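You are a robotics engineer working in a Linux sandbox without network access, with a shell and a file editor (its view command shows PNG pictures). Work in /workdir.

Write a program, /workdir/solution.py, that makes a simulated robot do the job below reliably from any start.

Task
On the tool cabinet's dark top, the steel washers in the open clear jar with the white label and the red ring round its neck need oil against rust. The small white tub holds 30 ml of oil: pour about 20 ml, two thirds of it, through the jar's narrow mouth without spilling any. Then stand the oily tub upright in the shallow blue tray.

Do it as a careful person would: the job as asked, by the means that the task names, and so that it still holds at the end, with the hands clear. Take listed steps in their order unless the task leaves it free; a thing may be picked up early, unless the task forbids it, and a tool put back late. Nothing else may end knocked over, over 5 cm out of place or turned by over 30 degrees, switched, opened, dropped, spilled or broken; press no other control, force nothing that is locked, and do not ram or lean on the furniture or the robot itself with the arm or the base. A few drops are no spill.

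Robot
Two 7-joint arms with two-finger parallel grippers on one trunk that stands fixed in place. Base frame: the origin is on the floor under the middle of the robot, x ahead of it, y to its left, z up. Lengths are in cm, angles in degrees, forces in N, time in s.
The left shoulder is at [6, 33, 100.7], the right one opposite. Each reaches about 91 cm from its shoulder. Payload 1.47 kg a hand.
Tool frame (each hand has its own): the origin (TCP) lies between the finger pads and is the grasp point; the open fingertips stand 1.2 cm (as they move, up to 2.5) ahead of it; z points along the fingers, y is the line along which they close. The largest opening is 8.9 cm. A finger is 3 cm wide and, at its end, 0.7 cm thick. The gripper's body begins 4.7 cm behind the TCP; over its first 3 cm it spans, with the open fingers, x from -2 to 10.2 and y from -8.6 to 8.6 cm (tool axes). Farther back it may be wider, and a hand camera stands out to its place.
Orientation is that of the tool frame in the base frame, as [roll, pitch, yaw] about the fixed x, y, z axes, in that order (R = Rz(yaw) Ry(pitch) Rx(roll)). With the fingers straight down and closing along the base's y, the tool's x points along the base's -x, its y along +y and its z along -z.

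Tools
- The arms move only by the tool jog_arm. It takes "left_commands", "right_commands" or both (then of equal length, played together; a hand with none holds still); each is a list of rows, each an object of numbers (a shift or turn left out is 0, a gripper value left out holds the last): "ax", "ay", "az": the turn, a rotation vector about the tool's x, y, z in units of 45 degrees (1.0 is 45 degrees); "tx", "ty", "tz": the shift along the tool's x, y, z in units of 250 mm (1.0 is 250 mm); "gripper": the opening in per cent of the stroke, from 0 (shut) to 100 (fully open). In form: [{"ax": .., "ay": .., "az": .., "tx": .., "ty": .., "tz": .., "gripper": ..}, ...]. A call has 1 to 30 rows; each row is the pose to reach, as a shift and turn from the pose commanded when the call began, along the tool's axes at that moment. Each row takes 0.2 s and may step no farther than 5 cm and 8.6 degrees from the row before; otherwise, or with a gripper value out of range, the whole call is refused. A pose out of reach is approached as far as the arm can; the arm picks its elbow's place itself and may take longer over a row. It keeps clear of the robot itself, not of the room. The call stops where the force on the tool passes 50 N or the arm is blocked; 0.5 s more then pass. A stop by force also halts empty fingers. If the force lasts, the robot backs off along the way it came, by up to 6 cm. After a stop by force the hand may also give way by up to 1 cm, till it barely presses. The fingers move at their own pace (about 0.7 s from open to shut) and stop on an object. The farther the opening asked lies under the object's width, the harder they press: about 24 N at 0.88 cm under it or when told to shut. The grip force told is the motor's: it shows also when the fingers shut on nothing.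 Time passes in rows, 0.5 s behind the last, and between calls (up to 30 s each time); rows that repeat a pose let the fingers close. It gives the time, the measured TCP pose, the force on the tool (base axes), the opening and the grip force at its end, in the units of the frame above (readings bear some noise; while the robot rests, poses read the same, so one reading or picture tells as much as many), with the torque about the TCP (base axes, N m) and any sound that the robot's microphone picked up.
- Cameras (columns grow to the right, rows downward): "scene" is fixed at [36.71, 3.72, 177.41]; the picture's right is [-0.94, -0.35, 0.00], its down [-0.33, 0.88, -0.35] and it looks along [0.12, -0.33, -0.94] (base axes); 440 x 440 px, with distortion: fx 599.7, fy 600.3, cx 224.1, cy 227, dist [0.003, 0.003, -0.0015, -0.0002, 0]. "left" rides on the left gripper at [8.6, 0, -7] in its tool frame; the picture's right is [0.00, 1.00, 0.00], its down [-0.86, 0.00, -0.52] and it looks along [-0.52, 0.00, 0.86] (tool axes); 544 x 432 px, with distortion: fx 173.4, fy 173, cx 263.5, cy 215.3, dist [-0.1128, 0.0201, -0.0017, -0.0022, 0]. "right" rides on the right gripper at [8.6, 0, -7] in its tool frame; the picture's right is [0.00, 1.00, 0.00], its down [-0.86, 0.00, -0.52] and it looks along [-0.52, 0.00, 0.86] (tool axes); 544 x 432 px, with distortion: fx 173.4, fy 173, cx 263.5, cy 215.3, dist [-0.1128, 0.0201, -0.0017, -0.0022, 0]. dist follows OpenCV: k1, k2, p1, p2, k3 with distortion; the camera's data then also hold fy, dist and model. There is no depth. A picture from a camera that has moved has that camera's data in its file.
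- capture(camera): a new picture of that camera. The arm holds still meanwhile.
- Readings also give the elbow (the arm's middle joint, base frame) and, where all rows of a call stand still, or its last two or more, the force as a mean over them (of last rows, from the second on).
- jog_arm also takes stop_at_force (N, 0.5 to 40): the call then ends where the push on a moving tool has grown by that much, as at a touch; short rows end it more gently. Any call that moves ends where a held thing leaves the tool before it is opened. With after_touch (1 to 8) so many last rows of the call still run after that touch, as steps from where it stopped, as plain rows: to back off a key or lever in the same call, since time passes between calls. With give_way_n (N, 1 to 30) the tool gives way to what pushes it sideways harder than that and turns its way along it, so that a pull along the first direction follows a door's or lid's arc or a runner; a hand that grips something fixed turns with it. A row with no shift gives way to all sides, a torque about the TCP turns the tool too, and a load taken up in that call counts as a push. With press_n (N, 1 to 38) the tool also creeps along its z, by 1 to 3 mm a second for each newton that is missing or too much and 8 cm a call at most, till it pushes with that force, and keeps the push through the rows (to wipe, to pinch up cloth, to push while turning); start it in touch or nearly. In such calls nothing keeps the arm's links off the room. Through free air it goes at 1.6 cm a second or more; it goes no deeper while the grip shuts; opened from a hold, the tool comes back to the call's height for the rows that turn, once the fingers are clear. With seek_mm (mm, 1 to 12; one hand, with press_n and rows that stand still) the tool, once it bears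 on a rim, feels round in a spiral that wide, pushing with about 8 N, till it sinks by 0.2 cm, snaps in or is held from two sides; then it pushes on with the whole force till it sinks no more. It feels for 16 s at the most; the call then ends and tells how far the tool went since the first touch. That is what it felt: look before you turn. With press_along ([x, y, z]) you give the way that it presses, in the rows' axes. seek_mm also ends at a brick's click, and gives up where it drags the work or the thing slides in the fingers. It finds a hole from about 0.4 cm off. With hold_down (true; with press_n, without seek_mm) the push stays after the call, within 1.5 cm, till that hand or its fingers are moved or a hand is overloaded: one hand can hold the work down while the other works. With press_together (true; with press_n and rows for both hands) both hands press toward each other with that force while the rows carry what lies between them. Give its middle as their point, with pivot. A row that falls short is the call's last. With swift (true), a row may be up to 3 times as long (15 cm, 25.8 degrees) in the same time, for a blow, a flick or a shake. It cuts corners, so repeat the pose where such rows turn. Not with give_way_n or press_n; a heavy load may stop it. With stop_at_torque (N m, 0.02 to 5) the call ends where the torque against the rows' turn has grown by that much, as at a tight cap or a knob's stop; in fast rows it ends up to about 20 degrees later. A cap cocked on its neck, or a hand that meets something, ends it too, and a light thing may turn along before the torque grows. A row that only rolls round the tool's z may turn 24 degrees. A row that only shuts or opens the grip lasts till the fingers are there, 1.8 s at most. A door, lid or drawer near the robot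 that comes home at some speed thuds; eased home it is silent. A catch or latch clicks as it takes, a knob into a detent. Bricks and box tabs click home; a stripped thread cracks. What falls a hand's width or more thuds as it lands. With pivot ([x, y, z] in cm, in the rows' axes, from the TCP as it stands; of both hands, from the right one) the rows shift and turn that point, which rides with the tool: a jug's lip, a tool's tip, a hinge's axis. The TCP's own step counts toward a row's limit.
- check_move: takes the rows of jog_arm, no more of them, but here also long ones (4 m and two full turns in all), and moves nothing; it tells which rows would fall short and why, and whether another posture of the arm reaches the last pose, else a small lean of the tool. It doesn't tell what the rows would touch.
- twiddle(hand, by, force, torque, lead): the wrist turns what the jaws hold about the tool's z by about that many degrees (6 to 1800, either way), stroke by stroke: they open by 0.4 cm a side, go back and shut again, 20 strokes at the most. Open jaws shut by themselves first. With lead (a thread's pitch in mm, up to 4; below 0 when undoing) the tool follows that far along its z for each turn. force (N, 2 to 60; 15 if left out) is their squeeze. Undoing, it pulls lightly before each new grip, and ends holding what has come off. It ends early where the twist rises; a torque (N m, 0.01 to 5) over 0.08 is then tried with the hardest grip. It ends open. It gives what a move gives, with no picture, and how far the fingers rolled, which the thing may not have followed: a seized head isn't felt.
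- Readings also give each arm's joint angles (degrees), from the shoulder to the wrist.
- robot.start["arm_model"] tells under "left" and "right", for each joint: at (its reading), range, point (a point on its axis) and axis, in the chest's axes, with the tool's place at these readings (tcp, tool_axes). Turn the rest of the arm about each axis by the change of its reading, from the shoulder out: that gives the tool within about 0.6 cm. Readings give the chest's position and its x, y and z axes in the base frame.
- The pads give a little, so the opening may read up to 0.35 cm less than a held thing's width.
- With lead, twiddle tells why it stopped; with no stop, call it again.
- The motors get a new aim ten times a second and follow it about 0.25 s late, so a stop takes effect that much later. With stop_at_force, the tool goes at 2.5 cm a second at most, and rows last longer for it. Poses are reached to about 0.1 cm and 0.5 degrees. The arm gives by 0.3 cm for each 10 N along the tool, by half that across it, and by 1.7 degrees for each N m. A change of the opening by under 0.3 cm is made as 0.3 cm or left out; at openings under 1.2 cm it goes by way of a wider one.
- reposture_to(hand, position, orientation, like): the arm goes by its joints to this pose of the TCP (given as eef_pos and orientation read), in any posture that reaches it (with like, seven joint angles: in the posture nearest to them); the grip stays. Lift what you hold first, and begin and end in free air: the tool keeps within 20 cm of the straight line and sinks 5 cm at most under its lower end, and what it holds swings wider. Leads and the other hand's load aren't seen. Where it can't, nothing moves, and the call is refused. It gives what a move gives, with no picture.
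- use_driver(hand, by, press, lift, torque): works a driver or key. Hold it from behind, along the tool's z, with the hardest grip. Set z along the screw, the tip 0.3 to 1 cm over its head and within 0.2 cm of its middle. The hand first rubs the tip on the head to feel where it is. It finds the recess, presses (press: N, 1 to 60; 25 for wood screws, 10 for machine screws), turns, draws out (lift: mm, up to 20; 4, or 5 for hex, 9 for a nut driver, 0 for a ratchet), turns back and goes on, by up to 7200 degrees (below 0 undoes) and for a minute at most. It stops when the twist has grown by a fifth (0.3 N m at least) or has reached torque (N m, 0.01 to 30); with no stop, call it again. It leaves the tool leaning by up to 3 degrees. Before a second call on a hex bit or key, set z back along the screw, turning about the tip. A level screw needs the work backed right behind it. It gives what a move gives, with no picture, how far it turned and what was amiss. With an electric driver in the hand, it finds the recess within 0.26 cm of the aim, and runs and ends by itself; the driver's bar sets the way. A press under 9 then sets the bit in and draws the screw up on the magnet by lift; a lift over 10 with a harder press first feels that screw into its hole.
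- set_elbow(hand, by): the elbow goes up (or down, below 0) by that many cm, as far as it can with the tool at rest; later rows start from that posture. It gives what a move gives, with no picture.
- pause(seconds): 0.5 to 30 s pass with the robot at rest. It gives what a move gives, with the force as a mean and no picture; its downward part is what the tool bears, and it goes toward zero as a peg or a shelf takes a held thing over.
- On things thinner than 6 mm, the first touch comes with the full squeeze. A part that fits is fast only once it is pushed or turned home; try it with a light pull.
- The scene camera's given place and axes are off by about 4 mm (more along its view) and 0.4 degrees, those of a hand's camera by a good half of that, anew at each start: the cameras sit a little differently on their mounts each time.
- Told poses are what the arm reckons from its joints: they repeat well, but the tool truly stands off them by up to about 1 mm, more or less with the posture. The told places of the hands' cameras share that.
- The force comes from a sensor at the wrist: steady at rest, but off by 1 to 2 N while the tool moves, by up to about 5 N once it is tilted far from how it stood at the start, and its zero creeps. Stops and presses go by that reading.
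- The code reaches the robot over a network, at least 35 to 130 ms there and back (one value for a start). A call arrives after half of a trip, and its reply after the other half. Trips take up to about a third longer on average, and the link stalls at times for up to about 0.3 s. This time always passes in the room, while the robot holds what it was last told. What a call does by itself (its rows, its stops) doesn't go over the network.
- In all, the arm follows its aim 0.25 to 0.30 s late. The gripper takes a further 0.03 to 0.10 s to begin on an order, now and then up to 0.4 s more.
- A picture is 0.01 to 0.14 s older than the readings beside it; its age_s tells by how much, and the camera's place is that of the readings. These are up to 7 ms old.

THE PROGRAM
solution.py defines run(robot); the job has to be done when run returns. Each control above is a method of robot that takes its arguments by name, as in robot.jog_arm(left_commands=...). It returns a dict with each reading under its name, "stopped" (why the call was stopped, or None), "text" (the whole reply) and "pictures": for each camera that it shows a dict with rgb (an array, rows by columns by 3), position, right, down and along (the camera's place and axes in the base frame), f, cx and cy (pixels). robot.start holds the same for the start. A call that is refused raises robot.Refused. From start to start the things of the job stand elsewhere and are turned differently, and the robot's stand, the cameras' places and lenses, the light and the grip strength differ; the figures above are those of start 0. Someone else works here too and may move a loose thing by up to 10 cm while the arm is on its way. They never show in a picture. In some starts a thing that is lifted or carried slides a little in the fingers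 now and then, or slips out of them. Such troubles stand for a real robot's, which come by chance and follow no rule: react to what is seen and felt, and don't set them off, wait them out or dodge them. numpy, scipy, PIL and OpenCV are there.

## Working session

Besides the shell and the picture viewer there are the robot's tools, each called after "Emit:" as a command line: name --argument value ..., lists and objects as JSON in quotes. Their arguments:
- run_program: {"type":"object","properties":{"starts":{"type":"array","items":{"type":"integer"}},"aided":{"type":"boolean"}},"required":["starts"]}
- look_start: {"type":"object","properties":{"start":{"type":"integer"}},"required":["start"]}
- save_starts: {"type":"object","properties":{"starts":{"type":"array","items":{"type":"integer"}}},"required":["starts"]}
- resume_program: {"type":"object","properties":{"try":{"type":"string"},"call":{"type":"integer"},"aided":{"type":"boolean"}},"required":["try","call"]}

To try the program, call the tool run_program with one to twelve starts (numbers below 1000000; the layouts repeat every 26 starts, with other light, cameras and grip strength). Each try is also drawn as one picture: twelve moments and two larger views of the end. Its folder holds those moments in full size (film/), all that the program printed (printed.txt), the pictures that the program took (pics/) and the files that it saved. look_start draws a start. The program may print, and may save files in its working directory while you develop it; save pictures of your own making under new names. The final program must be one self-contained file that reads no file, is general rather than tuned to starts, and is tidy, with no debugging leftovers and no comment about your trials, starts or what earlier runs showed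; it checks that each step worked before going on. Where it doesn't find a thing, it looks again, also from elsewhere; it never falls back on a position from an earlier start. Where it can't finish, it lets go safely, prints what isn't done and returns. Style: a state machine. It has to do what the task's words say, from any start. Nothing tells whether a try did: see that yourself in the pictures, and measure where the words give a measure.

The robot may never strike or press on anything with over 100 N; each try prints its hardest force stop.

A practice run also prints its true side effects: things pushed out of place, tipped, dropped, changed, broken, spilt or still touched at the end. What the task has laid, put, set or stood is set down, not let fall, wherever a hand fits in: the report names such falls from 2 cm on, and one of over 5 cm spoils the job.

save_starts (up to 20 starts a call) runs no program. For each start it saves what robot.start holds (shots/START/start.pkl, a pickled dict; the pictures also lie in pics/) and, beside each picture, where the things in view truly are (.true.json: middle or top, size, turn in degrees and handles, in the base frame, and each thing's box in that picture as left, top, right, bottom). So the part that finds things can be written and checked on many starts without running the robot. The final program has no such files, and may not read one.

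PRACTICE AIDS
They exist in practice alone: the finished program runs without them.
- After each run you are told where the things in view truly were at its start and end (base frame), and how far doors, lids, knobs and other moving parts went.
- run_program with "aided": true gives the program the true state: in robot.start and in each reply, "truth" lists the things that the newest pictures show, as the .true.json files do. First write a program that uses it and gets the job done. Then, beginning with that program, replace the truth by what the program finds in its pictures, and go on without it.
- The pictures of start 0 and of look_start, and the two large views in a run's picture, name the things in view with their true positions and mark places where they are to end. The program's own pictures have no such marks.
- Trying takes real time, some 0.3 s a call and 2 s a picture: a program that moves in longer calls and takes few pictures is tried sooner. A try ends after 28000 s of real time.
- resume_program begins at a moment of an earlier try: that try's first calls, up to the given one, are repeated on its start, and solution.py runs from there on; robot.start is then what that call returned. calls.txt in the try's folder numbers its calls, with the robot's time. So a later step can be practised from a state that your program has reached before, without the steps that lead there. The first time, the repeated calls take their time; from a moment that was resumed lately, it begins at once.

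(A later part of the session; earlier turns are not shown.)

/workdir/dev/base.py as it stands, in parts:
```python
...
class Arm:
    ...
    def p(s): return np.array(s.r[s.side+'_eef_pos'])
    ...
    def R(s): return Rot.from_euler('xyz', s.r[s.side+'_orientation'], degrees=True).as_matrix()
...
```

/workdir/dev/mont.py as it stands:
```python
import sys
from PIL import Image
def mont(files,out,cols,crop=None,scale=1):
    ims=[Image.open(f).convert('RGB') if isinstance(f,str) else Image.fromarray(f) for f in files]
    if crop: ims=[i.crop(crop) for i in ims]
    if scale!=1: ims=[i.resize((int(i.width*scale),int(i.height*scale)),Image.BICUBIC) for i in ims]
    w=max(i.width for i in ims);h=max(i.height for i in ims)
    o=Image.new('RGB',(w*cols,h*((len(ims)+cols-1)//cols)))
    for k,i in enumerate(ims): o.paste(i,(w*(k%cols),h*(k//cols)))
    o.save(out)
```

View /workdir/pics/a.png

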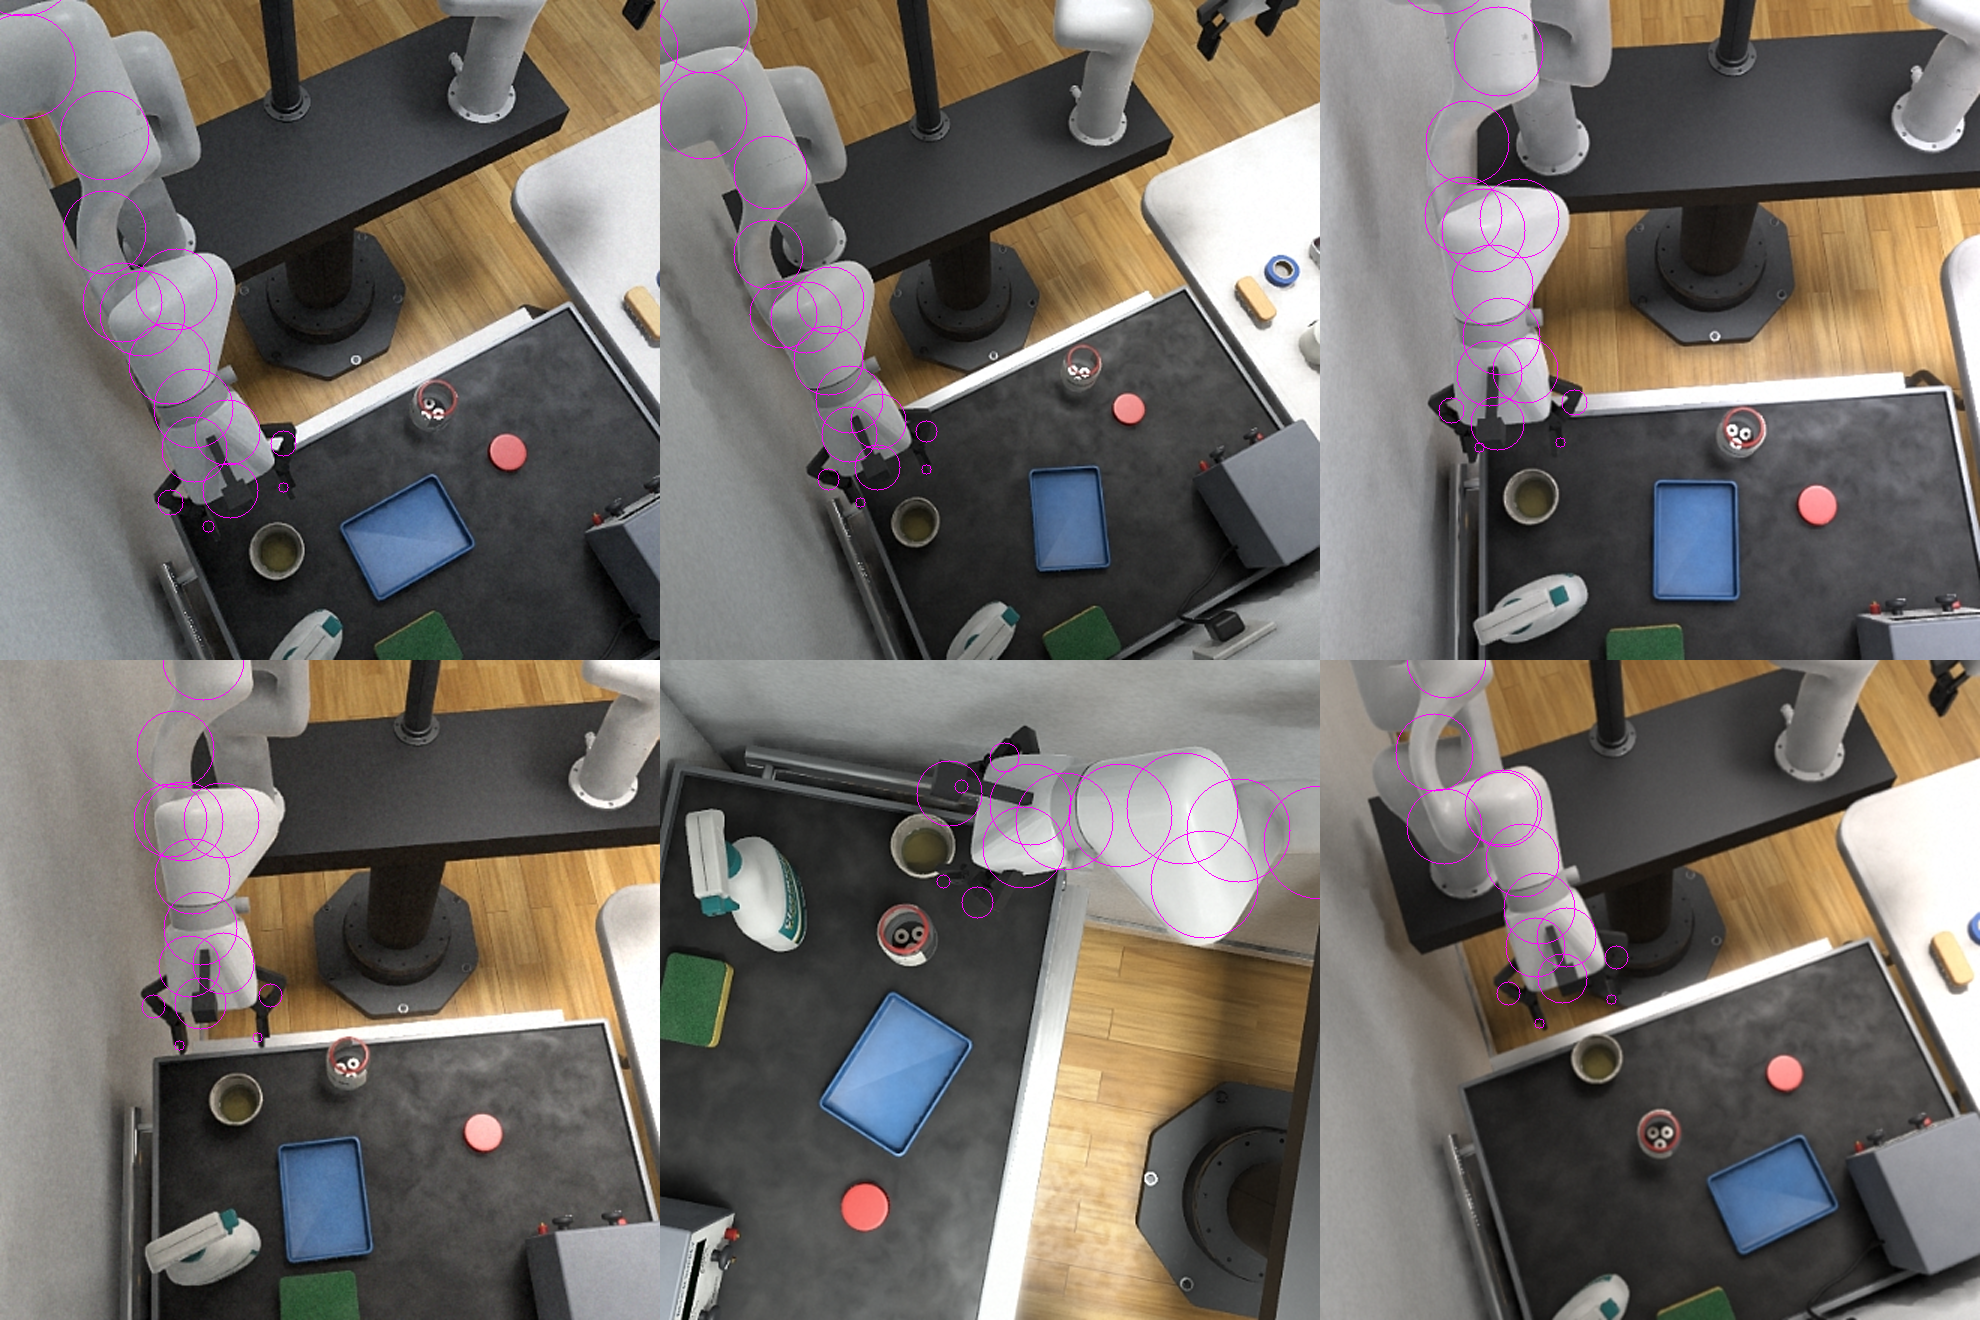

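```bash
mkdir -p /workdir/src; cd /workdir/src; cat > p0.py <<'E'
"""Pour two thirds of the oil from the white tub into the washer jar, then stand the tub in the blue tray.

The right arm does the job; the left one is only moved out of the way.
Lengths are in cm, angles in degrees, volumes in ml, places in the base frame.
"""
import cv2
import numpy as np
from scipy import ndimage, optimize
from scipy.spatial.transform import Rotation

UP = np.array([0.0, 0.0, 1.0])

# Sizes of the things.
TOP = 85.0                      # height of the cabinet
WALL_GAP = 7.0                  # room between the cabinet's right edge and the wall
TUB_RADIUS, TUB_HEIGHT = 3.42, 4.5
JAR_RADIUS, JAR_HEIGHT = 3.0, 9.3
RING_RADIUS, RING_HEIGHT = 2.27, 7.8
TRAY_SIZE, TRAY_HEIGHT = (15.0, 11.0), 1.8


# ---------------------------------------------------------------- geometry

def level(azimuth):
    """The horizontal unit vector with this azimuth."""
    a = np.radians(azimuth)
    return np.stack([np.cos(a), np.sin(a), np.zeros_like(a)], -1)


def turn(axis, angle):
    return Rotation.from_rotvec(np.asarray(axis) * np.radians(angle)).as_matrix()


def tool_axes(heading, lean):
    """Fingers lean from straight down toward the heading, with the camera ahead and above."""
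    return turn(UP, heading) @ turn([0, 1, 0], -lean) @ np.diag([1.0, -1.0, -1.0])


def azimuth_of(vector):
    return float(np.degrees(np.arctan2(vector[1], vector[0])))


def apart(a, b):
    """Horizontal distance."""
    return float(np.hypot(a[0] - b[0], a[1] - b[1]))


def spokes(normal, count):
    """Unit vectors spread evenly round the normal."""
    first = np.cross(normal, np.eye(3)[np.argmin(np.abs(normal))])
    first /= np.linalg.norm(first)
    a = np.linspace(0, 2 * np.pi, count, endpoint=False)[:, None]
    return np.cos(a) * first + np.sin(a) * np.cross(normal, first)

E
cat > p1.py <<'E'

# ---------------------------------------------------------------- seeing

class View:
    """One picture with its camera, white-balanced and split into the colours that matter."""

    def __init__(self, picture):
        self.place = np.array(picture['position'], float)
        u, _, v = np.linalg.svd(np.column_stack([picture['right'], picture['down'], picture['along']]))
        self.axes = u @ v
        self.focal = np.array([picture['f'], picture.get('fy', picture['f'])], float)
        self.middle = np.array([picture['cx'], picture['cy']], float)
        self.dist = np.array(picture.get('dist', np.zeros(5)), float)
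        rgb = picture['rgb'].astype(np.float32)
        high, low = rgb.max(2), rgb.min(2)
        neutral = rgb[(high < 240) & (low > 25) & (high - low < 0.25 * high)]
        if len(neutral) > 500:
            rgb = rgb / np.median(neutral / neutral.mean(1, keepdims=True), 0)
        r, g, b = np.moveaxis(rgb, 2, 0)
        self.grey = rgb.mean(2)
        self.bright = rgb.max(2)
        self.red = (r - g - np.abs(g - b)) / (r + 30)
        self.blue = (b - np.maximum(r, 2 * g - b)) / (b + 20)
        self.yellow = (np.minimum(r, g) - b) / (g + 10)

    def pixels(self, points):
        """Where the points show in the picture; far outside it if the camera does not face them."""
        q = (np.asarray(points, float) - self.place) @ self.axes
        depth = np.maximum(q[..., 2], 1e-3)
        x, y = q[..., 0] / depth, q[..., 1] / depth
        k1, k2, p1, p2, k3 = self.dist
        r2 = x * x + y * y
        gain = 1 + r2 * (k1 + r2 * (k2 + r2 * k3))
        bent = np.stack([x * gain + 2 * p1 * x * y + p2 * (r2 + 2 * x * x),
                         y * gain + p1 * (r2 + 2 * y * y) + 2 * p2 * x * y], -1)
        return np.where((r2 < 5)[..., None], bent * self.focal + self.middle, -100.0)

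    def sample(self, image, points, outside=0.0):
        uv = self.pixels(points)
        return ndimage.map_coordinates(image, [uv[..., 1], uv[..., 0]], order=1, cval=outside)

    def onto_plane(self, points, origin, normal):
        """Slide the points along their lines of sight onto a plane."""
        rays = points - self.place
        return self.place + rays * (((origin - self.place) @ normal) / (rays @ normal))[..., None]


class Grid:
    """A horizontal raster over the space in front of the robot."""

    def __init__(self, step, x=(35.0, 105.0), y=(-62.0, 32.0)):
        self.step = step
        self.xy = np.stack(np.meshgrid(np.arange(*x, step), np.arange(*y, step), indexing='ij'), -1)

    def at(self, z):
        return np.dstack([self.xy, np.full(self.xy.shape[:2], z)])

    def round_each(self, image, radius, count=16):
        """For every cell, the image's values on a circle round it."""
        return np.stack([cv2.warpAffine(image, np.array([[1, 0, dy], [0, 1, dx]]), image.shape[::-1],
                                        flags=cv2.INTER_LINEAR | cv2.WARP_INVERSE_MAP)
                         for dx, dy, _ in spokes(UP, count) * radius / self.step])

    def peak(self, score, z):
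        cell = np.unravel_index(np.argmax(score), score.shape)
        return np.r_[self.xy[cell], z], float(score[cell])


FINE, COARSE = Grid(0.3), Grid(1.0)


def ring_score(view):
    """High where a thin red circle of the ring's size lies at the ring's height; a red disc scores nothing."""
    red = np.clip(view.sample(view.red, FINE.at(TOP + RING_HEIGHT)), 0, 0.3)
    band = np.percentile(FINE.round_each(ndimage.maximum_filter(red, 2), RING_RADIUS), 25, axis=0)
    return band - FINE.round_each(red, 1.0, 8).mean(0) - FINE.round_each(red, 3.5, 8).mean(0)


def tub_score(view):
    """High where a bright colourless rim of the tub's size stands out round something yellow."""
    points = FINE.at(TOP + TUB_HEIGHT)
    grey = np.log(view.sample(view.grey, points) + 10)
    yellow = np.clip(view.sample(view.yellow, points), 0, 0.4)
    rim = np.median(FINE.round_each(grey, TUB_RADIUS - 0.3) - FINE.round_each(grey, TUB_RADIUS + 0.7), axis=0)
    oil = ndimage.uniform_filter(yellow, 11) - np.median(FINE.round_each(yellow, TUB_RADIUS), axis=0)
    return np.clip(rim, 0, 1) * np.clip(oil / 0.1, 0, 1)


def fit_circle(view, centre, normal, radius, find_offsets, spans):
    """Fit the place of a circle of known size; gives it and the share of its length that agrees."""
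    out = spokes(normal, 60)
    share = 0.0
    for span in spans:
        steps = np.linspace(-span, span, 41)
        offsets, good = find_offsets(centre + out[:, None] * (radius + steps)[:, None], steps)
        if good.sum() < 20:
            return centre, 0.0
        seen = (centre + out * (radius + offsets)[:, None])[good]

        def misfit(c):
            return np.linalg.norm(view.onto_plane(seen, c, normal) - c, axis=1) - radius

        centre = optimize.least_squares(misfit, centre, loss='cauchy', f_scale=span / 8).x
        share = np.sum(np.abs(misfit(centre)) < 0.12) / len(out)
    return centre, share


def fit_ring(view, guess):
    def middle_of_red(points, steps):
        red = view.sample(view.red, points)
        peak = red.max(1, keepdims=True)
        weight = np.clip(red - 0.4 * peak, 0, None) + 1e-9
        return weight @ steps / weight.sum(1), peak[:, 0] > max(0.06, 0.4 * np.percentile(peak, 75))

    return fit_circle(view, guess, UP, RING_RADIUS, middle_of_red, (1.0, 0.7, 0.7))


def fit_rim(view, guess, axis, spans=(0.9, 0.45, 0.3)):
    def outer_edge(points, steps):
        grey = view.sample(view.grey, points)
        fall = -np.gradient(ndimage.gaussian_filter1d(grey, 0.05 / (steps[1] - steps[0]), axis=1), steps, axis=1)
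        fall /= grey.max(1, keepdims=True) + 10
        return steps[fall.argmax(1)], fall.max(1) > 0.5

    return fit_circle(view, guess, axis, TUB_RADIUS, outer_edge, spans)


def find_tray(views):
    """The middle and the long side's azimuth of a blue rectangle of the tray's size, or None."""
    blue = np.any([view.sample(view.blue, FINE.at(TOP + TRAY_HEIGHT - 0.4)) > 0.2 for view in views], axis=0)
    labels, count = ndimage.label(ndimage.binary_opening(blue))
    if not count:
        return None
    largest = FINE.xy[labels == 1 + np.argmax(np.bincount(labels.ravel())[1:])]
    middle, size, angle = cv2.minAreaRect(largest.astype(np.float32))
    if np.abs(np.sort(size)[::-1] - TRAY_SIZE).max() > 1.3:
        return None
    return np.r_[middle, TOP], angle if size[0] > size[1] else angle + 90

E
cat > /tmp/t1.py <<'E'
import sys,pickle,glob,time
exec(open('/workdir/src/p0.py').read()+open('/workdir/src/p1.py').read())
np.set_printoptions(precision=2,suppress=True,linewidth=200)
def second(score,p):
    s=score.copy(); s[np.hypot(*(FINE.xy-p[:2]).transpose(2,0,1))<2.5]=0; return s.max()
rows={}
for s in range(12):
    L=pickle.load(open(f'/workdir/runs/018_start{s}/log.pkl','rb'))
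    T={t['name']:np.array(t['centre']) for r in L for t in r['truth']}
    for r in L:
        v=View(r['pictures'][r['cam']]); t=time.time()
        rs=ring_score(v); ts=tub_score(v)
        pj,sj=FINE.peak(rs,92.8); pt,st=FINE.peak(ts,89.5)
        cj,qj=fit_ring(v,pj); ct,qt=fit_rim(v,pt,UP); tr=find_tray([v])
        rows.setdefault((r['tag'],r['cam']),[]).append(f"{s:2d} ring {apart(pj,T['washer jar']):4.1f} {sj:.2f}/{second(rs,T['washer jar']):.2f} {cj-T['washer jar']-[0,0,3.2]} {qj:.2f} | tub {apart(pt,T['tub']):4.1f} {st:.2f}/{second(ts,T['tub']):.2f} {ct-T['tub']-[0,0,2.3]} {qt:.2f} | {None if tr is None else (tr[0]-T['parts tray'])[:2]}")
for k in rows:
    if k[0] in ('A','hover'): print(k); print('\n'.join(rows[k]))
print(time.time()-t)
E
python /tmp/t1.py
```

```text
('A', 'right')
 0 ring  0.4 0.26/0.01 [0.04 0.17 0.92] 1.00 | tub  0.5 1.00/0.30 [-0.33  0.76  1.32] 0.90 | [0.01 0.11]
 1 ring  0.4 0.30/0.01 [-0.04 -0.07  0.96] 1.00 | tub  0.4 1.00/0.51 [-0.97  1.38  2.06] 0.90 | [0.1  0.25]
 2 ring  0.3 0.28/0.01 [-0.19 -0.48  1.04] 1.00 | tub  0.5 0.89/0.38 [-0.57  0.8   1.16] 1.00 | [0.13 0.29]
 3 ring  0.5 0.29/0.01 [-0.15 -0.12  1.03] 0.97 | tub  0.2 1.00/0.45 [-0.49  0.34  1.35] 1.00 | [0.17 0.15]
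 4 ring  0.4 0.29/0.01 [-0.51 -0.08  0.47] 1.00 | tub  1.1 1.00/0.38 [-0.73  1.02  0.79] 0.85 | [-0.42  0.45]
 5 ring  0.4 0.30/0.00 [-0.31  0.19  1.01] 1.00 | tub  0.9 1.00/0.40 [-0.55  0.96  1.24] 0.93 | [-0.15  0.35]
 6 ring  0.6 0.28/0.01 [0.12 0.01 0.67] 1.00 | tub  1.1 0.70/0.43 [-0.37  2.26  2.81] 0.62 | [0.26 0.25]
 7 ring  0.1 0.29/0.01 [-0.36 -0.26  0.65] 1.00 | tub  0.3 1.00/0.44 [-0.7   0.14  1.49] 1.00 | None
 8 ring  0.2 0.29/0.01 [-0.23 -0.54  0.45] 1.00 | tub  0.5 1.00/0.29 [-0.3   0.35  0.9 ] 1.00 | [-0.3  -0.01]
 9 ring  0.4 0.30/0.01 [-0.6   0.36  0.6 ] 1.00 | tub  1.0 0.87/0.71 [-0.7   0.84  0.73] 0.83 | [-0.11  0.06]
10 ring  0.4 0.30/0.01 [-0.54  0.1   1.47] 1.00 | tub  0.3 0.94/0.46 [-0.04  0.29  1.22] 0.95 | None
11 ring  0.2 0.28/0.01 [-0.01 -0.22  0.57] 1.00 | tub  0.5 0.89/0.55 [-0.73  1.56  1.99] 0.88 | [-0.04 -0.03]
('A', 'scene')
 0 ring  0.2 0.30/0.00 [-0.63  0.49  2.16] 0.90 | tub  0.8 1.00/0.10 [-0.93  0.8   1.92] 0.72 | [-0.4  -0.36]
 1 ring  0.5 0.25/0.01 [ 0.7  -0.38  1.76] 1.00 | tub  0.4 1.00/0.12 [0.56 0.39 2.26] 1.00 | [0.4  0.25]
 2 ring  0.8 0.23/0.01 [ 0.21 -0.91  3.63] 0.92 | tub  0.6 1.00/0.19 [-0.06  0.21  3.91] 1.00 | [-0.57  0.06]
 3 ring  0.3 0.29/0.00 [0.67 0.26 2.94] 0.93 | tub 50.7 1.00/1.00 [-4.63 48.34  6.67] 0.25 | [ 0.28 -0.11]
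 4 ring  0.6 0.26/0.01 [ 0.74 -0.93  2.78] 1.00 | tub  0.4 1.00/0.95 [0.67 0.12 3.12] 1.00 | [ 0.33 -0.47]
 5 ring  0.6 0.25/0.02 [0.56 0.42 1.25] 0.98 | tub  0.4 1.00/0.86 [0.8  0.9  2.91] 1.00 | [0.14 0.31]
 6 ring  0.4 0.28/0.00 [-0.13  0.16  3.14] 1.00 | tub  0.8 1.00/0.21 [-0.01  1.31  4.01] 1.00 | [-0.4   0.19]
 7 ring  0.2 0.24/0.01 [-0.45 -0.54  2.32] 1.00 | tub  0.7 1.00/0.72 [-0.4  -0.24  2.81] 1.00 | [-0.47 -0.3 ]
 8 ring  0.5 0.29/0.01 [-0.95 -0.62  2.35] 1.00 | tub  0.9 1.00/0.15 [-1.18  0.2   3.11] 0.95 | [-0.76 -0.23]
 9 ring  1.2 0.30/0.00 [-0.75 -0.79  2.96] 1.00 | tub  1.3 1.00/0.33 [-0.91 -0.28  3.43] 1.00 | [-0.36 -1.25]
10 ring  0.7 0.28/0.01 [-0.26  0.39  1.66] 1.00 | tub  0.5 0.80/0.22 [0.45 0.5  3.59] 0.78 | [-0.51  0.48]
11 ring  1.4 0.06/0.01 [ 0.44 -0.89  3.51] 0.58 | tub  0.7 1.00/0.29 [0.19 0.07 3.54] 1.00 | [ 0.79 -0.02]
('hover', 'right')
 0 ring 16.0 0.01/0.01 [ -0.5 -16.    0. ] 0.00 | tub  0.3 0.93/0.33 [-0.07  0.18  0.46] 1.00 | None
 1 ring  0.5 0.19/0.01 [ 0.31 -0.8   0.78] 0.68 | tub  0.0 0.91/0.27 [-0.16  0.11  0.87] 1.00 | [0.25 0.25]
 2 ring 14.7 0.01/0.01 [14.6 -1.8  0. ] 0.00 | tub 31.8 1.00/1.00 [-17.07  28.76  -1.25] 0.28 | None
 3 ring  0.4 0.29/0.01 [ 0.04 -0.54  0.96] 1.00 | tub  0.1 1.00/0.53 [-0.08  0.08  0.66] 1.00 | [0.3 0.2]
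 4 ring  0.4 0.29/0.00 [ 0.11 -0.92  0.31] 0.95 | tub  0.5 0.88/0.43 [0.04 0.29 0.13] 1.00 | [-0.01 -0.08]
 5 ring  0.2 0.30/0.01 [ 0.08 -0.56  0.75] 1.00 | tub  0.1 1.00/0.42 [0.03 0.17 0.49] 1.00 | [0.15 0.35]
 6 ring  0.2 0.30/0.01 [-0.09 -0.97  0.7 ] 1.00 | tub  0.4 0.75/0.46 [0.01 0.04 0.82] 1.00 | None
 7 ring  0.1 0.29/0.01 [-0.1  -0.44  0.44] 1.00 | tub  0.1 1.00/0.47 [-0.09 -0.05  0.62] 1.00 | [0.04 0.  ]
 8 ring  0.4 0.29/0.01 [-0.21 -1.05  0.32] 1.00 | tub  0.2 1.00/0.36 [-0.19 -0.02  0.22] 1.00 | [-0.21 -0.11]
 9 ring  0.4 0.30/0.01 [ 0.   -0.18  0.19] 1.00 | tub 31.8 0.91/0.91 [-18.18  32.19  -3.56] 0.37 | [ 0.09 -0.2 ]
10 ring  0.4 0.30/0.01 [-0.74  0.08  0.89] 1.00 | tub  0.5 0.86/0.75 [-0.26  0.23  0.82] 1.00 | None
11 ring  0.5 0.30/0.01 [ 0.26 -1.23  0.4 ] 1.00 | tub  0.1 0.85/0.84 [-0.07 -0.05  0.59] 1.00 | [-0.01 -0.34]
('hover', 'scene')
 0 ring  0.2 0.30/0.00 [-0.62  0.47  2.11] 1.00 | tub  0.7 1.00/0.13 [-0.9   0.77  1.83] 0.85 | [-0.36 -0.36]
 1 ring  0.5 0.26/0.01 [ 0.67 -0.33  1.57] 0.98 | tub  0.6 1.00/0.16 [0.55 0.39 2.16] 1.00 | [0.4  0.25]
 2 ring  0.8 0.23/0.01 [ 0.17 -0.88  3.5 ] 0.93 | tub  0.6 0.89/0.21 [-0.04  0.23  4.1 ] 1.00 | [-0.57  0.06]
 3 ring  0.3 0.29/0.00 [0.66 0.26 2.9 ] 0.93 | tub 50.7 1.00/1.00 [-4.92 49.42  1.91] 0.32 | [ 0.28 -0.11]
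 4 ring  0.6 0.27/0.01 [ 0.74 -0.93  2.75] 1.00 | tub  0.9 1.00/0.96 [0.69 0.13 3.19] 1.00 | [ 0.35 -0.47]
 5 ring  0.7 0.24/0.02 [0.58 0.41 1.32] 0.98 | tub  0.4 1.00/0.86 [0.79 0.9  2.87] 1.00 | [0.14 0.31]
 6 ring  0.4 0.28/0.00 [-0.13  0.16  3.16] 1.00 | tub  0.8 1.00/0.21 [-0.03  1.25  3.81] 1.00 | [-0.4   0.18]
 7 ring  0.4 0.25/0.01 [-0.45 -0.54  2.37] 1.00 | tub  0.7 1.00/0.69 [-0.4  -0.24  2.75] 1.00 | [-0.42 -0.27]
 8 ring  0.5 0.29/0.01 [-0.95 -0.62  2.38] 0.98 | tub  1.1 0.94/0.24 [-1.18  0.2   3.17] 0.82 | [-0.76 -0.25]
 9 ring  1.2 0.30/0.00 [-0.75 -0.78  2.94] 1.00 | tub  1.1 1.00/0.30 [-0.91 -0.29  3.39] 0.93 | [-0.36 -1.25]
10 ring  0.7 0.29/0.01 [-0.26  0.39  1.71] 1.00 | tub  0.5 0.76/0.18 [0.45 0.49 3.63] 0.80 | [-0.49  0.47]
11 ring  0.8 0.29/0.01 [ 0.42 -0.94  3.71] 1.00 | tub  0.6 0.81/0.33 [0.12 0.07 3.93] 0.83 | [ 0.82 -0.05]
0.19166183471679688
```

```bash
cd /workdir; cat > /tmp/v.py <<'E'
import sys,pickle; sys.path.insert(0,'/workdir/dev')
from mont import mont
exec(open('/workdir/src/p0.py').read()+open('/workdir/src/p1.py').read())
ims=[]
def o(a): return np.ascontiguousarray(a[::-1,::-1])
for s,tag in ((7,'A'),(10,'A'),(0,'hover'),(9,'hover'),(3,'A')):
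    L=pickle.load(open(f'runs/018_start{s}/log.pkl','rb'))
    r=[r for r in L if (r['tag'],r['cam'])==(tag,'right' if s!=3 else 'scene')][0]
    pic=r['pictures'][r['cam']]; v=View(pic); P=FINE.at(86.4)
    ims.append(o(np.dstack([v.sample(pic['rgb'][...,k].astype(float),P) for k in range(3)]).astype(np.uint8)))
    ims.append(o(np.clip(v.sample(v.blue,P)*500,0,255).astype(np.uint8)))
    ims.append(o(np.clip(v.sample(v.yellow,P)*500,0,255).astype(np.uint8)))
    ims.append(o(np.clip(tub_score(v)*255,0,255).astype(np.uint8)))
mont(ims,'pics/a.png',4)
E
python /tmp/v.py
```

```text
(no output)
```

View /workdir/pics/a.png

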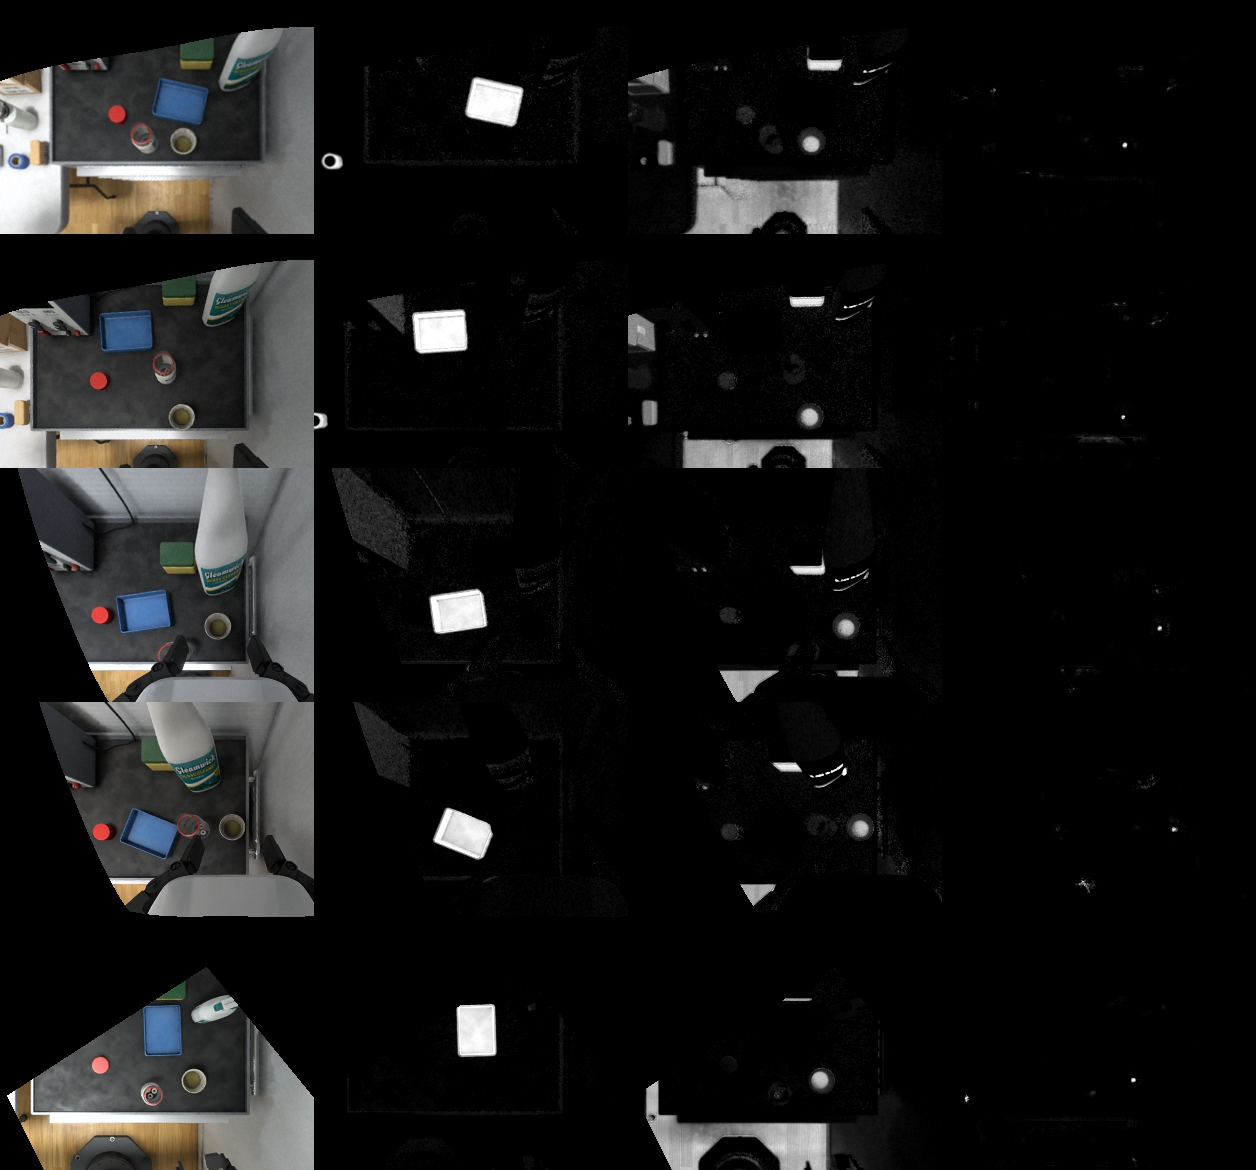

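```bash
cd /workdir/src; sed -i 's/TUB_RADIUS, TUB_HEIGHT = 3.42, 4.5/TUB_RADIUS, TUB_HEIGHT = 3.5, 4.5/; s/RING_RADIUS, RING_HEIGHT = 2.27, 7.8/RING_RADIUS, RING_HEIGHT = 2.33, 7.8/' p0.py
python - <<'E'
s=open('p1.py').read()
i=s.index('def find_tray(views):')
s=s[:i]+'''def find_circle(view, score, least, height, fit):
    """The foot of the thing whose circle, at this height over the top, best bears out a peak of the score."""
    best, best_share = None, 0.65
    for _ in range(4):
        guess, strength = FINE.peak(score, TOP + height)
        if strength < least:
            break
        score = np.where(np.linalg.norm(FINE.xy - guess[:2], axis=2) < 4, 0, score)
        centre, share = fit(guess)
        if share > best_share and abs(centre[2] - guess[2]) < 0.5 + 0.05 * (view.place[2] - guess[2]):
            best, best_share = view.onto_plane(centre, guess, UP) - height * UP, share
    return best


def find_jar(view):
    return find_circle(view, ring_score(view), 0.05, RING_HEIGHT, lambda guess: fit_ring(view, guess))


def find_tub(view):
    return find_circle(view, tub_score(view), 0.25, TUB_HEIGHT, lambda guess: fit_rim(view, guess, UP))


def find_tray(view):
    """The middle and the long side's azimuth of a blue rectangle of the tray's size, or None."""
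    blue = view.sample(view.blue, FINE.at(TOP + TRAY_HEIGHT - 0.5)) > 0.25
    labels, count = ndimage.label(ndimage.binary_opening(blue))
    if not count:
        return None
    largest = FINE.xy[labels == 1 + np.argmax(np.bincount(labels.ravel())[1:])]
    middle, size, angle = cv2.minAreaRect(largest.astype(np.float32))
    excess = np.sort(size)[::-1] - TRAY_SIZE
    if excess.min() < -1.0 or excess.max() > 3.0:
        return None
    return np.r_[middle, TOP, angle if size[0] > size[1] else angle + 90]


class Room:
    """What the hand must keep off: the wall, and whatever hides the dark top in all views."""

    LAYERS = 36

    def __init__(self, views, tub, jar):
        cells = COARSE.at(TOP)
        space = cells[:, :, None] + np.arange(self.LAYERS)[:, None] * UP
        free = np.zeros(space.shape[:3], bool)
        votes, seen = np.zeros(cells.shape[:2]), np.zeros(cells.shape[:2])
        around = np.concatenate([thing + spokes(UP, 24) * r for thing in (tub, jar) for r in (6, 9, 12)])
        for view in views:
            bright = cv2.medianBlur(view.bright, 3)
            shades = view.sample(bright, around, np.nan)
            if np.isfinite(shades).sum() < 20:
                continue
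            bare = ((bright < 1.5 * np.nanpercentile(shades, 35) + 8) | (view.blue > 0.25)).astype(np.float32)
            sure = view.sample(ndimage.minimum_filter(bare, 3), space) > 0.5
            free |= sure
            votes += view.sample(bare, cells)
            seen += view.sample(np.ones_like(bare), cells)
        labels, _ = ndimage.label(ndimage.binary_opening((votes > 0.6 * seen) & (votes > 1.5), np.ones((4, 4))))
        top = COARSE.xy[labels == 1 + np.argmax(np.bincount(labels.ravel(), minlength=2)[1:])]
        corner = np.minimum(tub, jar)[:2] - 4.0
        front, right = np.minimum(np.percentile(top, 1, axis=0) - 1.5, corner) if len(top) else corner
        self.wall = right - WALL_GAP
        standing = ~free & (np.cumsum(free, 2) <= 0.25 * np.arange(self.LAYERS))
        standing &= ((cells[..., 0] > front + 3) & (cells[..., 1] > right + 3))[..., None]
        for thing in (tub, jar):
            standing[np.linalg.norm(COARSE.xy - thing[:2], axis=2) < 6] = False
        standing = ndimage.binary_opening(standing, np.ones((1, 2, 3)))
        self.front, self.standing = front, standing
        self.distance = ndimage.distance_transform_edt(~standing) - 0.5

    def clearance(self, points):
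        index = np.moveaxis(points - COARSE.at(TOP)[0, 0], -1, 0)
        return ndimage.map_coordinates(self.distance, index, order=1, cval=50.0)

'''
open('p1.py','w').write(s)
E
cat > /tmp/t1.py <<'E'
import sys,pickle,glob,time; sys.path.insert(0,'/workdir/dev')
from mont import mont
exec(open('/workdir/src/p0.py').read()+open('/workdir/src/p1.py').read())
np.set_printoptions(precision=1,suppress=True,linewidth=200)
ims=[]
for s in range(12):
    L=pickle.load(open(f'/workdir/runs/018_start{s}/log.pkl','rb'))
    T={t['name']:np.array(t['centre']) for r in L for t in r['truth']}
    V=[View(r['pictures'][r['cam']]) for r in L]; line=''
    for r,v in zip(L,V):
        f=lambda p,n:' -- ' if p is None else f'{apart(p,T[n]):4.1f}'
        line+=f"{r['tag'][0]}{r['cam'][0]} {f(find_tub(v),'tub')}{f(find_jar(v),'washer jar')}{f(find_tray(v),'parts tray')} | "
    t=time.time(); R=Room(V[:4],T['tub']*[1,1,0]+[0,0,85],T['washer jar']*[1,1,0]+[0,0,85])
    dr=T['top tool cabinet drawer']
    print(s,line,'wall',round(R.wall-(dr[1]-40),1),'front',round(R.front-(dr[0]-12.3),1),round(time.time()-t,1))
    h=(R.standing*np.arange(1,37)).max(2)
    im=cv2.applyColorMap(np.clip(h*7,0,255).astype(np.uint8),cv2.COLORMAP_JET)[::-1,::-1,::-1]; im[h[::-1,::-1]==0]=0
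    im=cv2.resize(np.ascontiguousarray(im),None,fx=4,fy=4,interpolation=cv2.INTER_NEAREST)
    for n,rad in (('tub',3.5),('washer jar',3),('parts tray',5.5),('spray bottle',5.5)):
        cv2.circle(im,(int((31.5-T[n][1])*4),int((104.5-T[n][0])*4)),int(rad*4),(255,255,255))
    ims.append(im)
mont(ims,'/workdir/pics/a.png',4)
E
python /tmp/t1.py
```

```text
0 Ar  0.3 0.1 0.1 | As  0.5 0.4 0.5 | Br  0.4 0.2 0.1 | Cr  0.2 0.1 0.2 | hr  0.2 --  0.2 | hs  0.5 0.4 0.5 |  wall -0.5 front -0.6 0.2
1 Ar  0.4 0.4 0.1 | As  0.5 0.4 0.5 | Br  0.8 0.2 0.3 | Cr  0.2 0.5 0.5 | hr  0.1 0.5 0.5 | hs  0.5 0.4 0.4 |  wall -3.5 front 0.0 0.2
2 Ar  0.3 0.2 0.4 | As  0.6 0.7 0.6 | Br  0.4 0.2 0.3 | Cr  0.2 0.3 0.3 | hr  0.1 --  0.3 | hs  0.6 0.7 0.5 |  wall -0.5 front -1.0 0.2
3 Ar  0.2 0.2 0.4 | As  0.2 0.3 0.3 | Br  0.3 0.2 0.2 | Cr  0.2 0.3 0.6 | hr  0.1 0.1 0.4 | hs  0.2 0.3 0.3 |  wall -0.5 front -1.0 0.2
4 Ar  0.8 0.4 0.6 | As  0.6 0.6 0.6 | Br  1.0 0.5 0.6 | Cr  0.6 0.3 0.4 | hr  0.3 0.5 0.0 | hs  0.6 0.6 0.6 |  wall 0.5 front -1.0 0.2
5 Ar  0.4 0.2 0.3 | As  0.6 0.5 0.4 | Br  0.6 0.4 0.5 | Cr  0.3 0.2 0.3 | hr  0.2 0.1 0.4 | hs  0.6 0.5 0.4 |  wall -0.5 front -0.2 0.2
6 Ar  --  0.3 0.4 | As  0.5 0.5 0.4 | Br  --  0.3 0.4 | Cr  0.3 0.2 0.5 | hr  0.2 0.1 0.4 | hs  0.5 0.5 0.4 |  wall -4.5 front 0.0 0.2
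7 Ar  0.2 0.1 0.1 | As  0.6 0.6 0.5 | Br  0.3 0.1 0.2 | Cr  0.2 0.2 0.1 | hr  0.1 0.2 0.1 | hs  0.6 0.6 0.5 |  wall -5.5 front -1.0 0.1
8 Ar  0.3 0.3 0.2 | As  0.8 0.7 0.8 | Br  0.6 0.2 0.3 | Cr  0.2 0.5 0.2 | hr  0.2 0.6 0.2 | hs  0.8 0.7 0.8 |  wall -4.5 front -1.0 0.1
9 Ar  0.6 0.3 0.1 | As  1.2 1.3 1.3 | Br  0.8 0.6 0.3 | Cr  0.4 0.2 0.1 | hr  0.2 0.1 0.2 | hs  1.2 1.3 1.3 |  wall -0.5 front -1.0 0.1
10 Ar  0.2 0.3 0.6 | As  0.6 0.6 0.7 | Br  0.1 0.2 0.3 | Cr  0.4 0.4 0.6 | hr  0.3 0.3 0.7 | hs  0.6 0.6 0.7 |  wall -2.5 front -1.0 0.2
11 Ar  0.3 0.1 0.0 | As  0.7 --  0.8 | Br  --  0.1 0.1 | Cr  0.1 0.2 0.1 | hr  0.1 0.7 0.2 | hs  0.7 0.7 0.8 |  wall -0.5 front 0.0 0.1
```

View /workdir/pics/a.png

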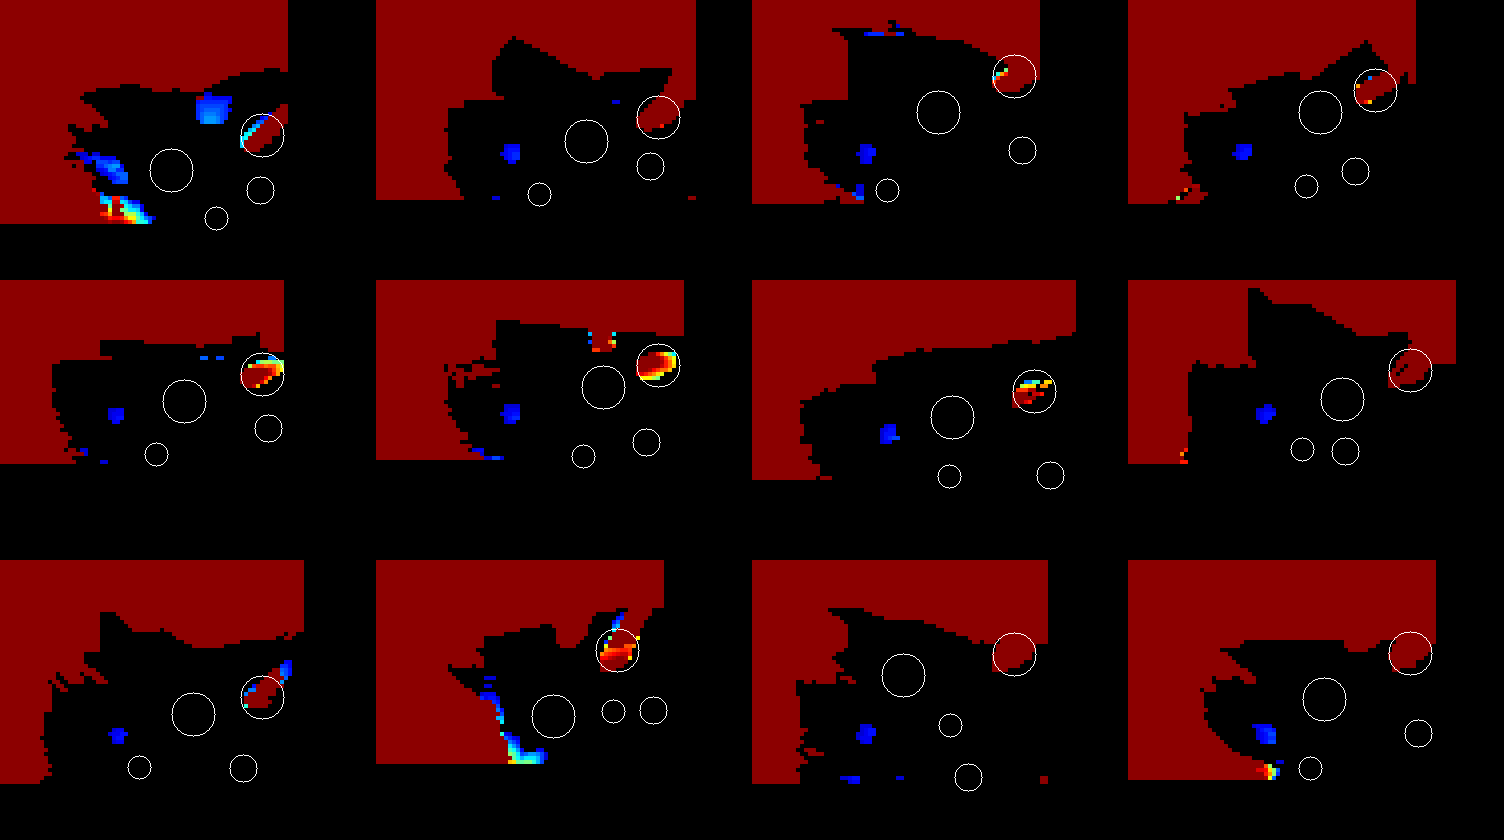

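```bash
cd /workdir/src; python - <<'E'
s=open('p1.py').read()
i=s.index('class Room:')
s=s[:i]+'''def bare_top(view, seeds):
    """Mask of the dark top: the smooth, colourless, darkish stretch of the picture that holds the seeds."""
    soft = np.log(cv2.GaussianBlur(view.grey, (0, 0), 1.2) + 12)
    shades = view.sample(soft, seeds, np.nan)
    if np.isfinite(shades).sum() < 20:
        return np.zeros(soft.shape, bool)
    shade = np.nanpercentile(shades, 35)
    tint = cv2.GaussianBlur(view.bright / (view.grey + 12), (0, 0), 1.2)
    plain = (np.hypot(*np.gradient(soft)) < 0.04) & (soft < shade + 0.9) & (tint < 1.0)
    labels, _ = ndimage.label(ndimage.binary_opening(plain, np.ones((3, 3))))
    uv = np.round(view.pixels(seeds[shades < shade + 0.2])).astype(int)
    hits = np.bincount(labels[uv[:, 1], uv[:, 0]])
    return np.isin(labels, 1 + np.flatnonzero(hits[1:] >= 0.15 * len(uv)))


class Room:
    """What the hand must keep off: the wall, and whatever hides the top in all views."""

    LAYERS = 36

    def __init__(self, views, tub, jar):
        cells = COARSE.at(TOP)
        space = cells[:, :, None] + np.arange(self.LAYERS)[:, None] * UP
        free = np.zeros(space.shape[:3], bool)
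        seeds = np.concatenate([thing + spokes(UP, 24) * r for thing in (tub, jar) for r in (6, 9, 12)])
        edges = []
        for view in views:
            top = bare_top(view, seeds)
            seen = COARSE.xy[view.sample(top.astype(float), cells) > 0.5]
            if len(seen) > 300:
                edges.append(np.percentile(seen, 0.5, axis=0) - 1.5)
            free |= view.sample((top | (view.blue > 0.25)).astype(float), space) > 0.5
        corner = np.minimum(tub, jar)[:2] - 4.0
        front, right = np.minimum(np.median(edges, axis=0), corner) if edges else corner
        self.wall = right - WALL_GAP
        standing = ~free & (np.cumsum(free, 2) <= 0.25 * np.arange(self.LAYERS))
        standing &= ((cells[..., 0] > front + 3) & (cells[..., 1] > right + 3))[..., None]
        for thing in (tub, jar):
            standing[np.linalg.norm(COARSE.xy - thing[:2], axis=2) < 6.5] = False
        standing = ndimage.binary_opening(standing, np.ones((3, 3, 2)))
        self.front, self.standing = front, standing
        self.edges = edges
        self.distance = ndimage.distance_transform_edt(~standing) - 0.5

    def clearance(self, points):
        index = np.moveaxis(points - COARSE.at(TOP)[0, 0], -1, 0)
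        return ndimage.map_coordinates(self.distance, index, order=1, cval=50.0)

'''
open('p1.py','w').write(s)
s=open('/tmp/t1.py').read()
s=s.replace("print(s,line,","print(s,np.array(R.edges)[:,1]-(dr[1]-33),")
s=s.replace("    ims.append(im)","""    ims.append(im)
    seeds = np.concatenate([T[n]*[1,1,0]+[0,0,85] + spokes(UP, 24) * r for n in ('tub', 'washer jar') for r in (6, 9, 12)])
    if s in (0,6,7,9):
      for r,v in list(zip(L,V))[:4]:
        im=r['pictures'][r['cam']]['rgb'].copy(); m=bare_top(v,seeds); im[m,1]+=70; ims2.append(im[:300,20:420] if r['cam']=='right' else cv2.resize(im,(300,300)))""").replace("ims=[]","ims=[];ims2=[]")+"mont(ims2,'/workdir/pics/b.png',4)\n"
open('/tmp/t1.py','w').write(s)
E
python /tmp/t1.py
```

```text
0 [0.5 0.5 1.5 0.5] wall 0.5 front -0.6 0.3
1 [0.5 0.5 2.5 0.5] wall 0.5 front 0.0 0.2
2 [0.5 0.5 0.5 0.5] wall 0.5 front 0.0 0.2
3 [0.5 0.5 0.5 0.5] wall 0.5 front 0.0 0.2
4 [ 1.5 -0.5  1.5  0.5] wall 1.0 front 0.0 0.2
5 [0.5 0.5 1.5 0.5] wall 0.5 front -0.2 0.2
6 [0.5 0.5 1.5 0.5] wall 0.5 front 0.0 0.2
7 [0.5 0.5 1.5 0.5] wall 0.5 front 0.0 0.2
8 [0.5 0.5 1.5 0.5] wall 0.5 front 0.0 0.2
9 [ 0.5 -1.5  1.5  0.5] wall 0.5 front 0.0 0.3
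10 [0.5 0.5 0.5 0.5] wall 0.5 front -0.4 0.2
11 [0.5 0.5 1.5 0.5] wall 0.5 front 0.0 0.2
```

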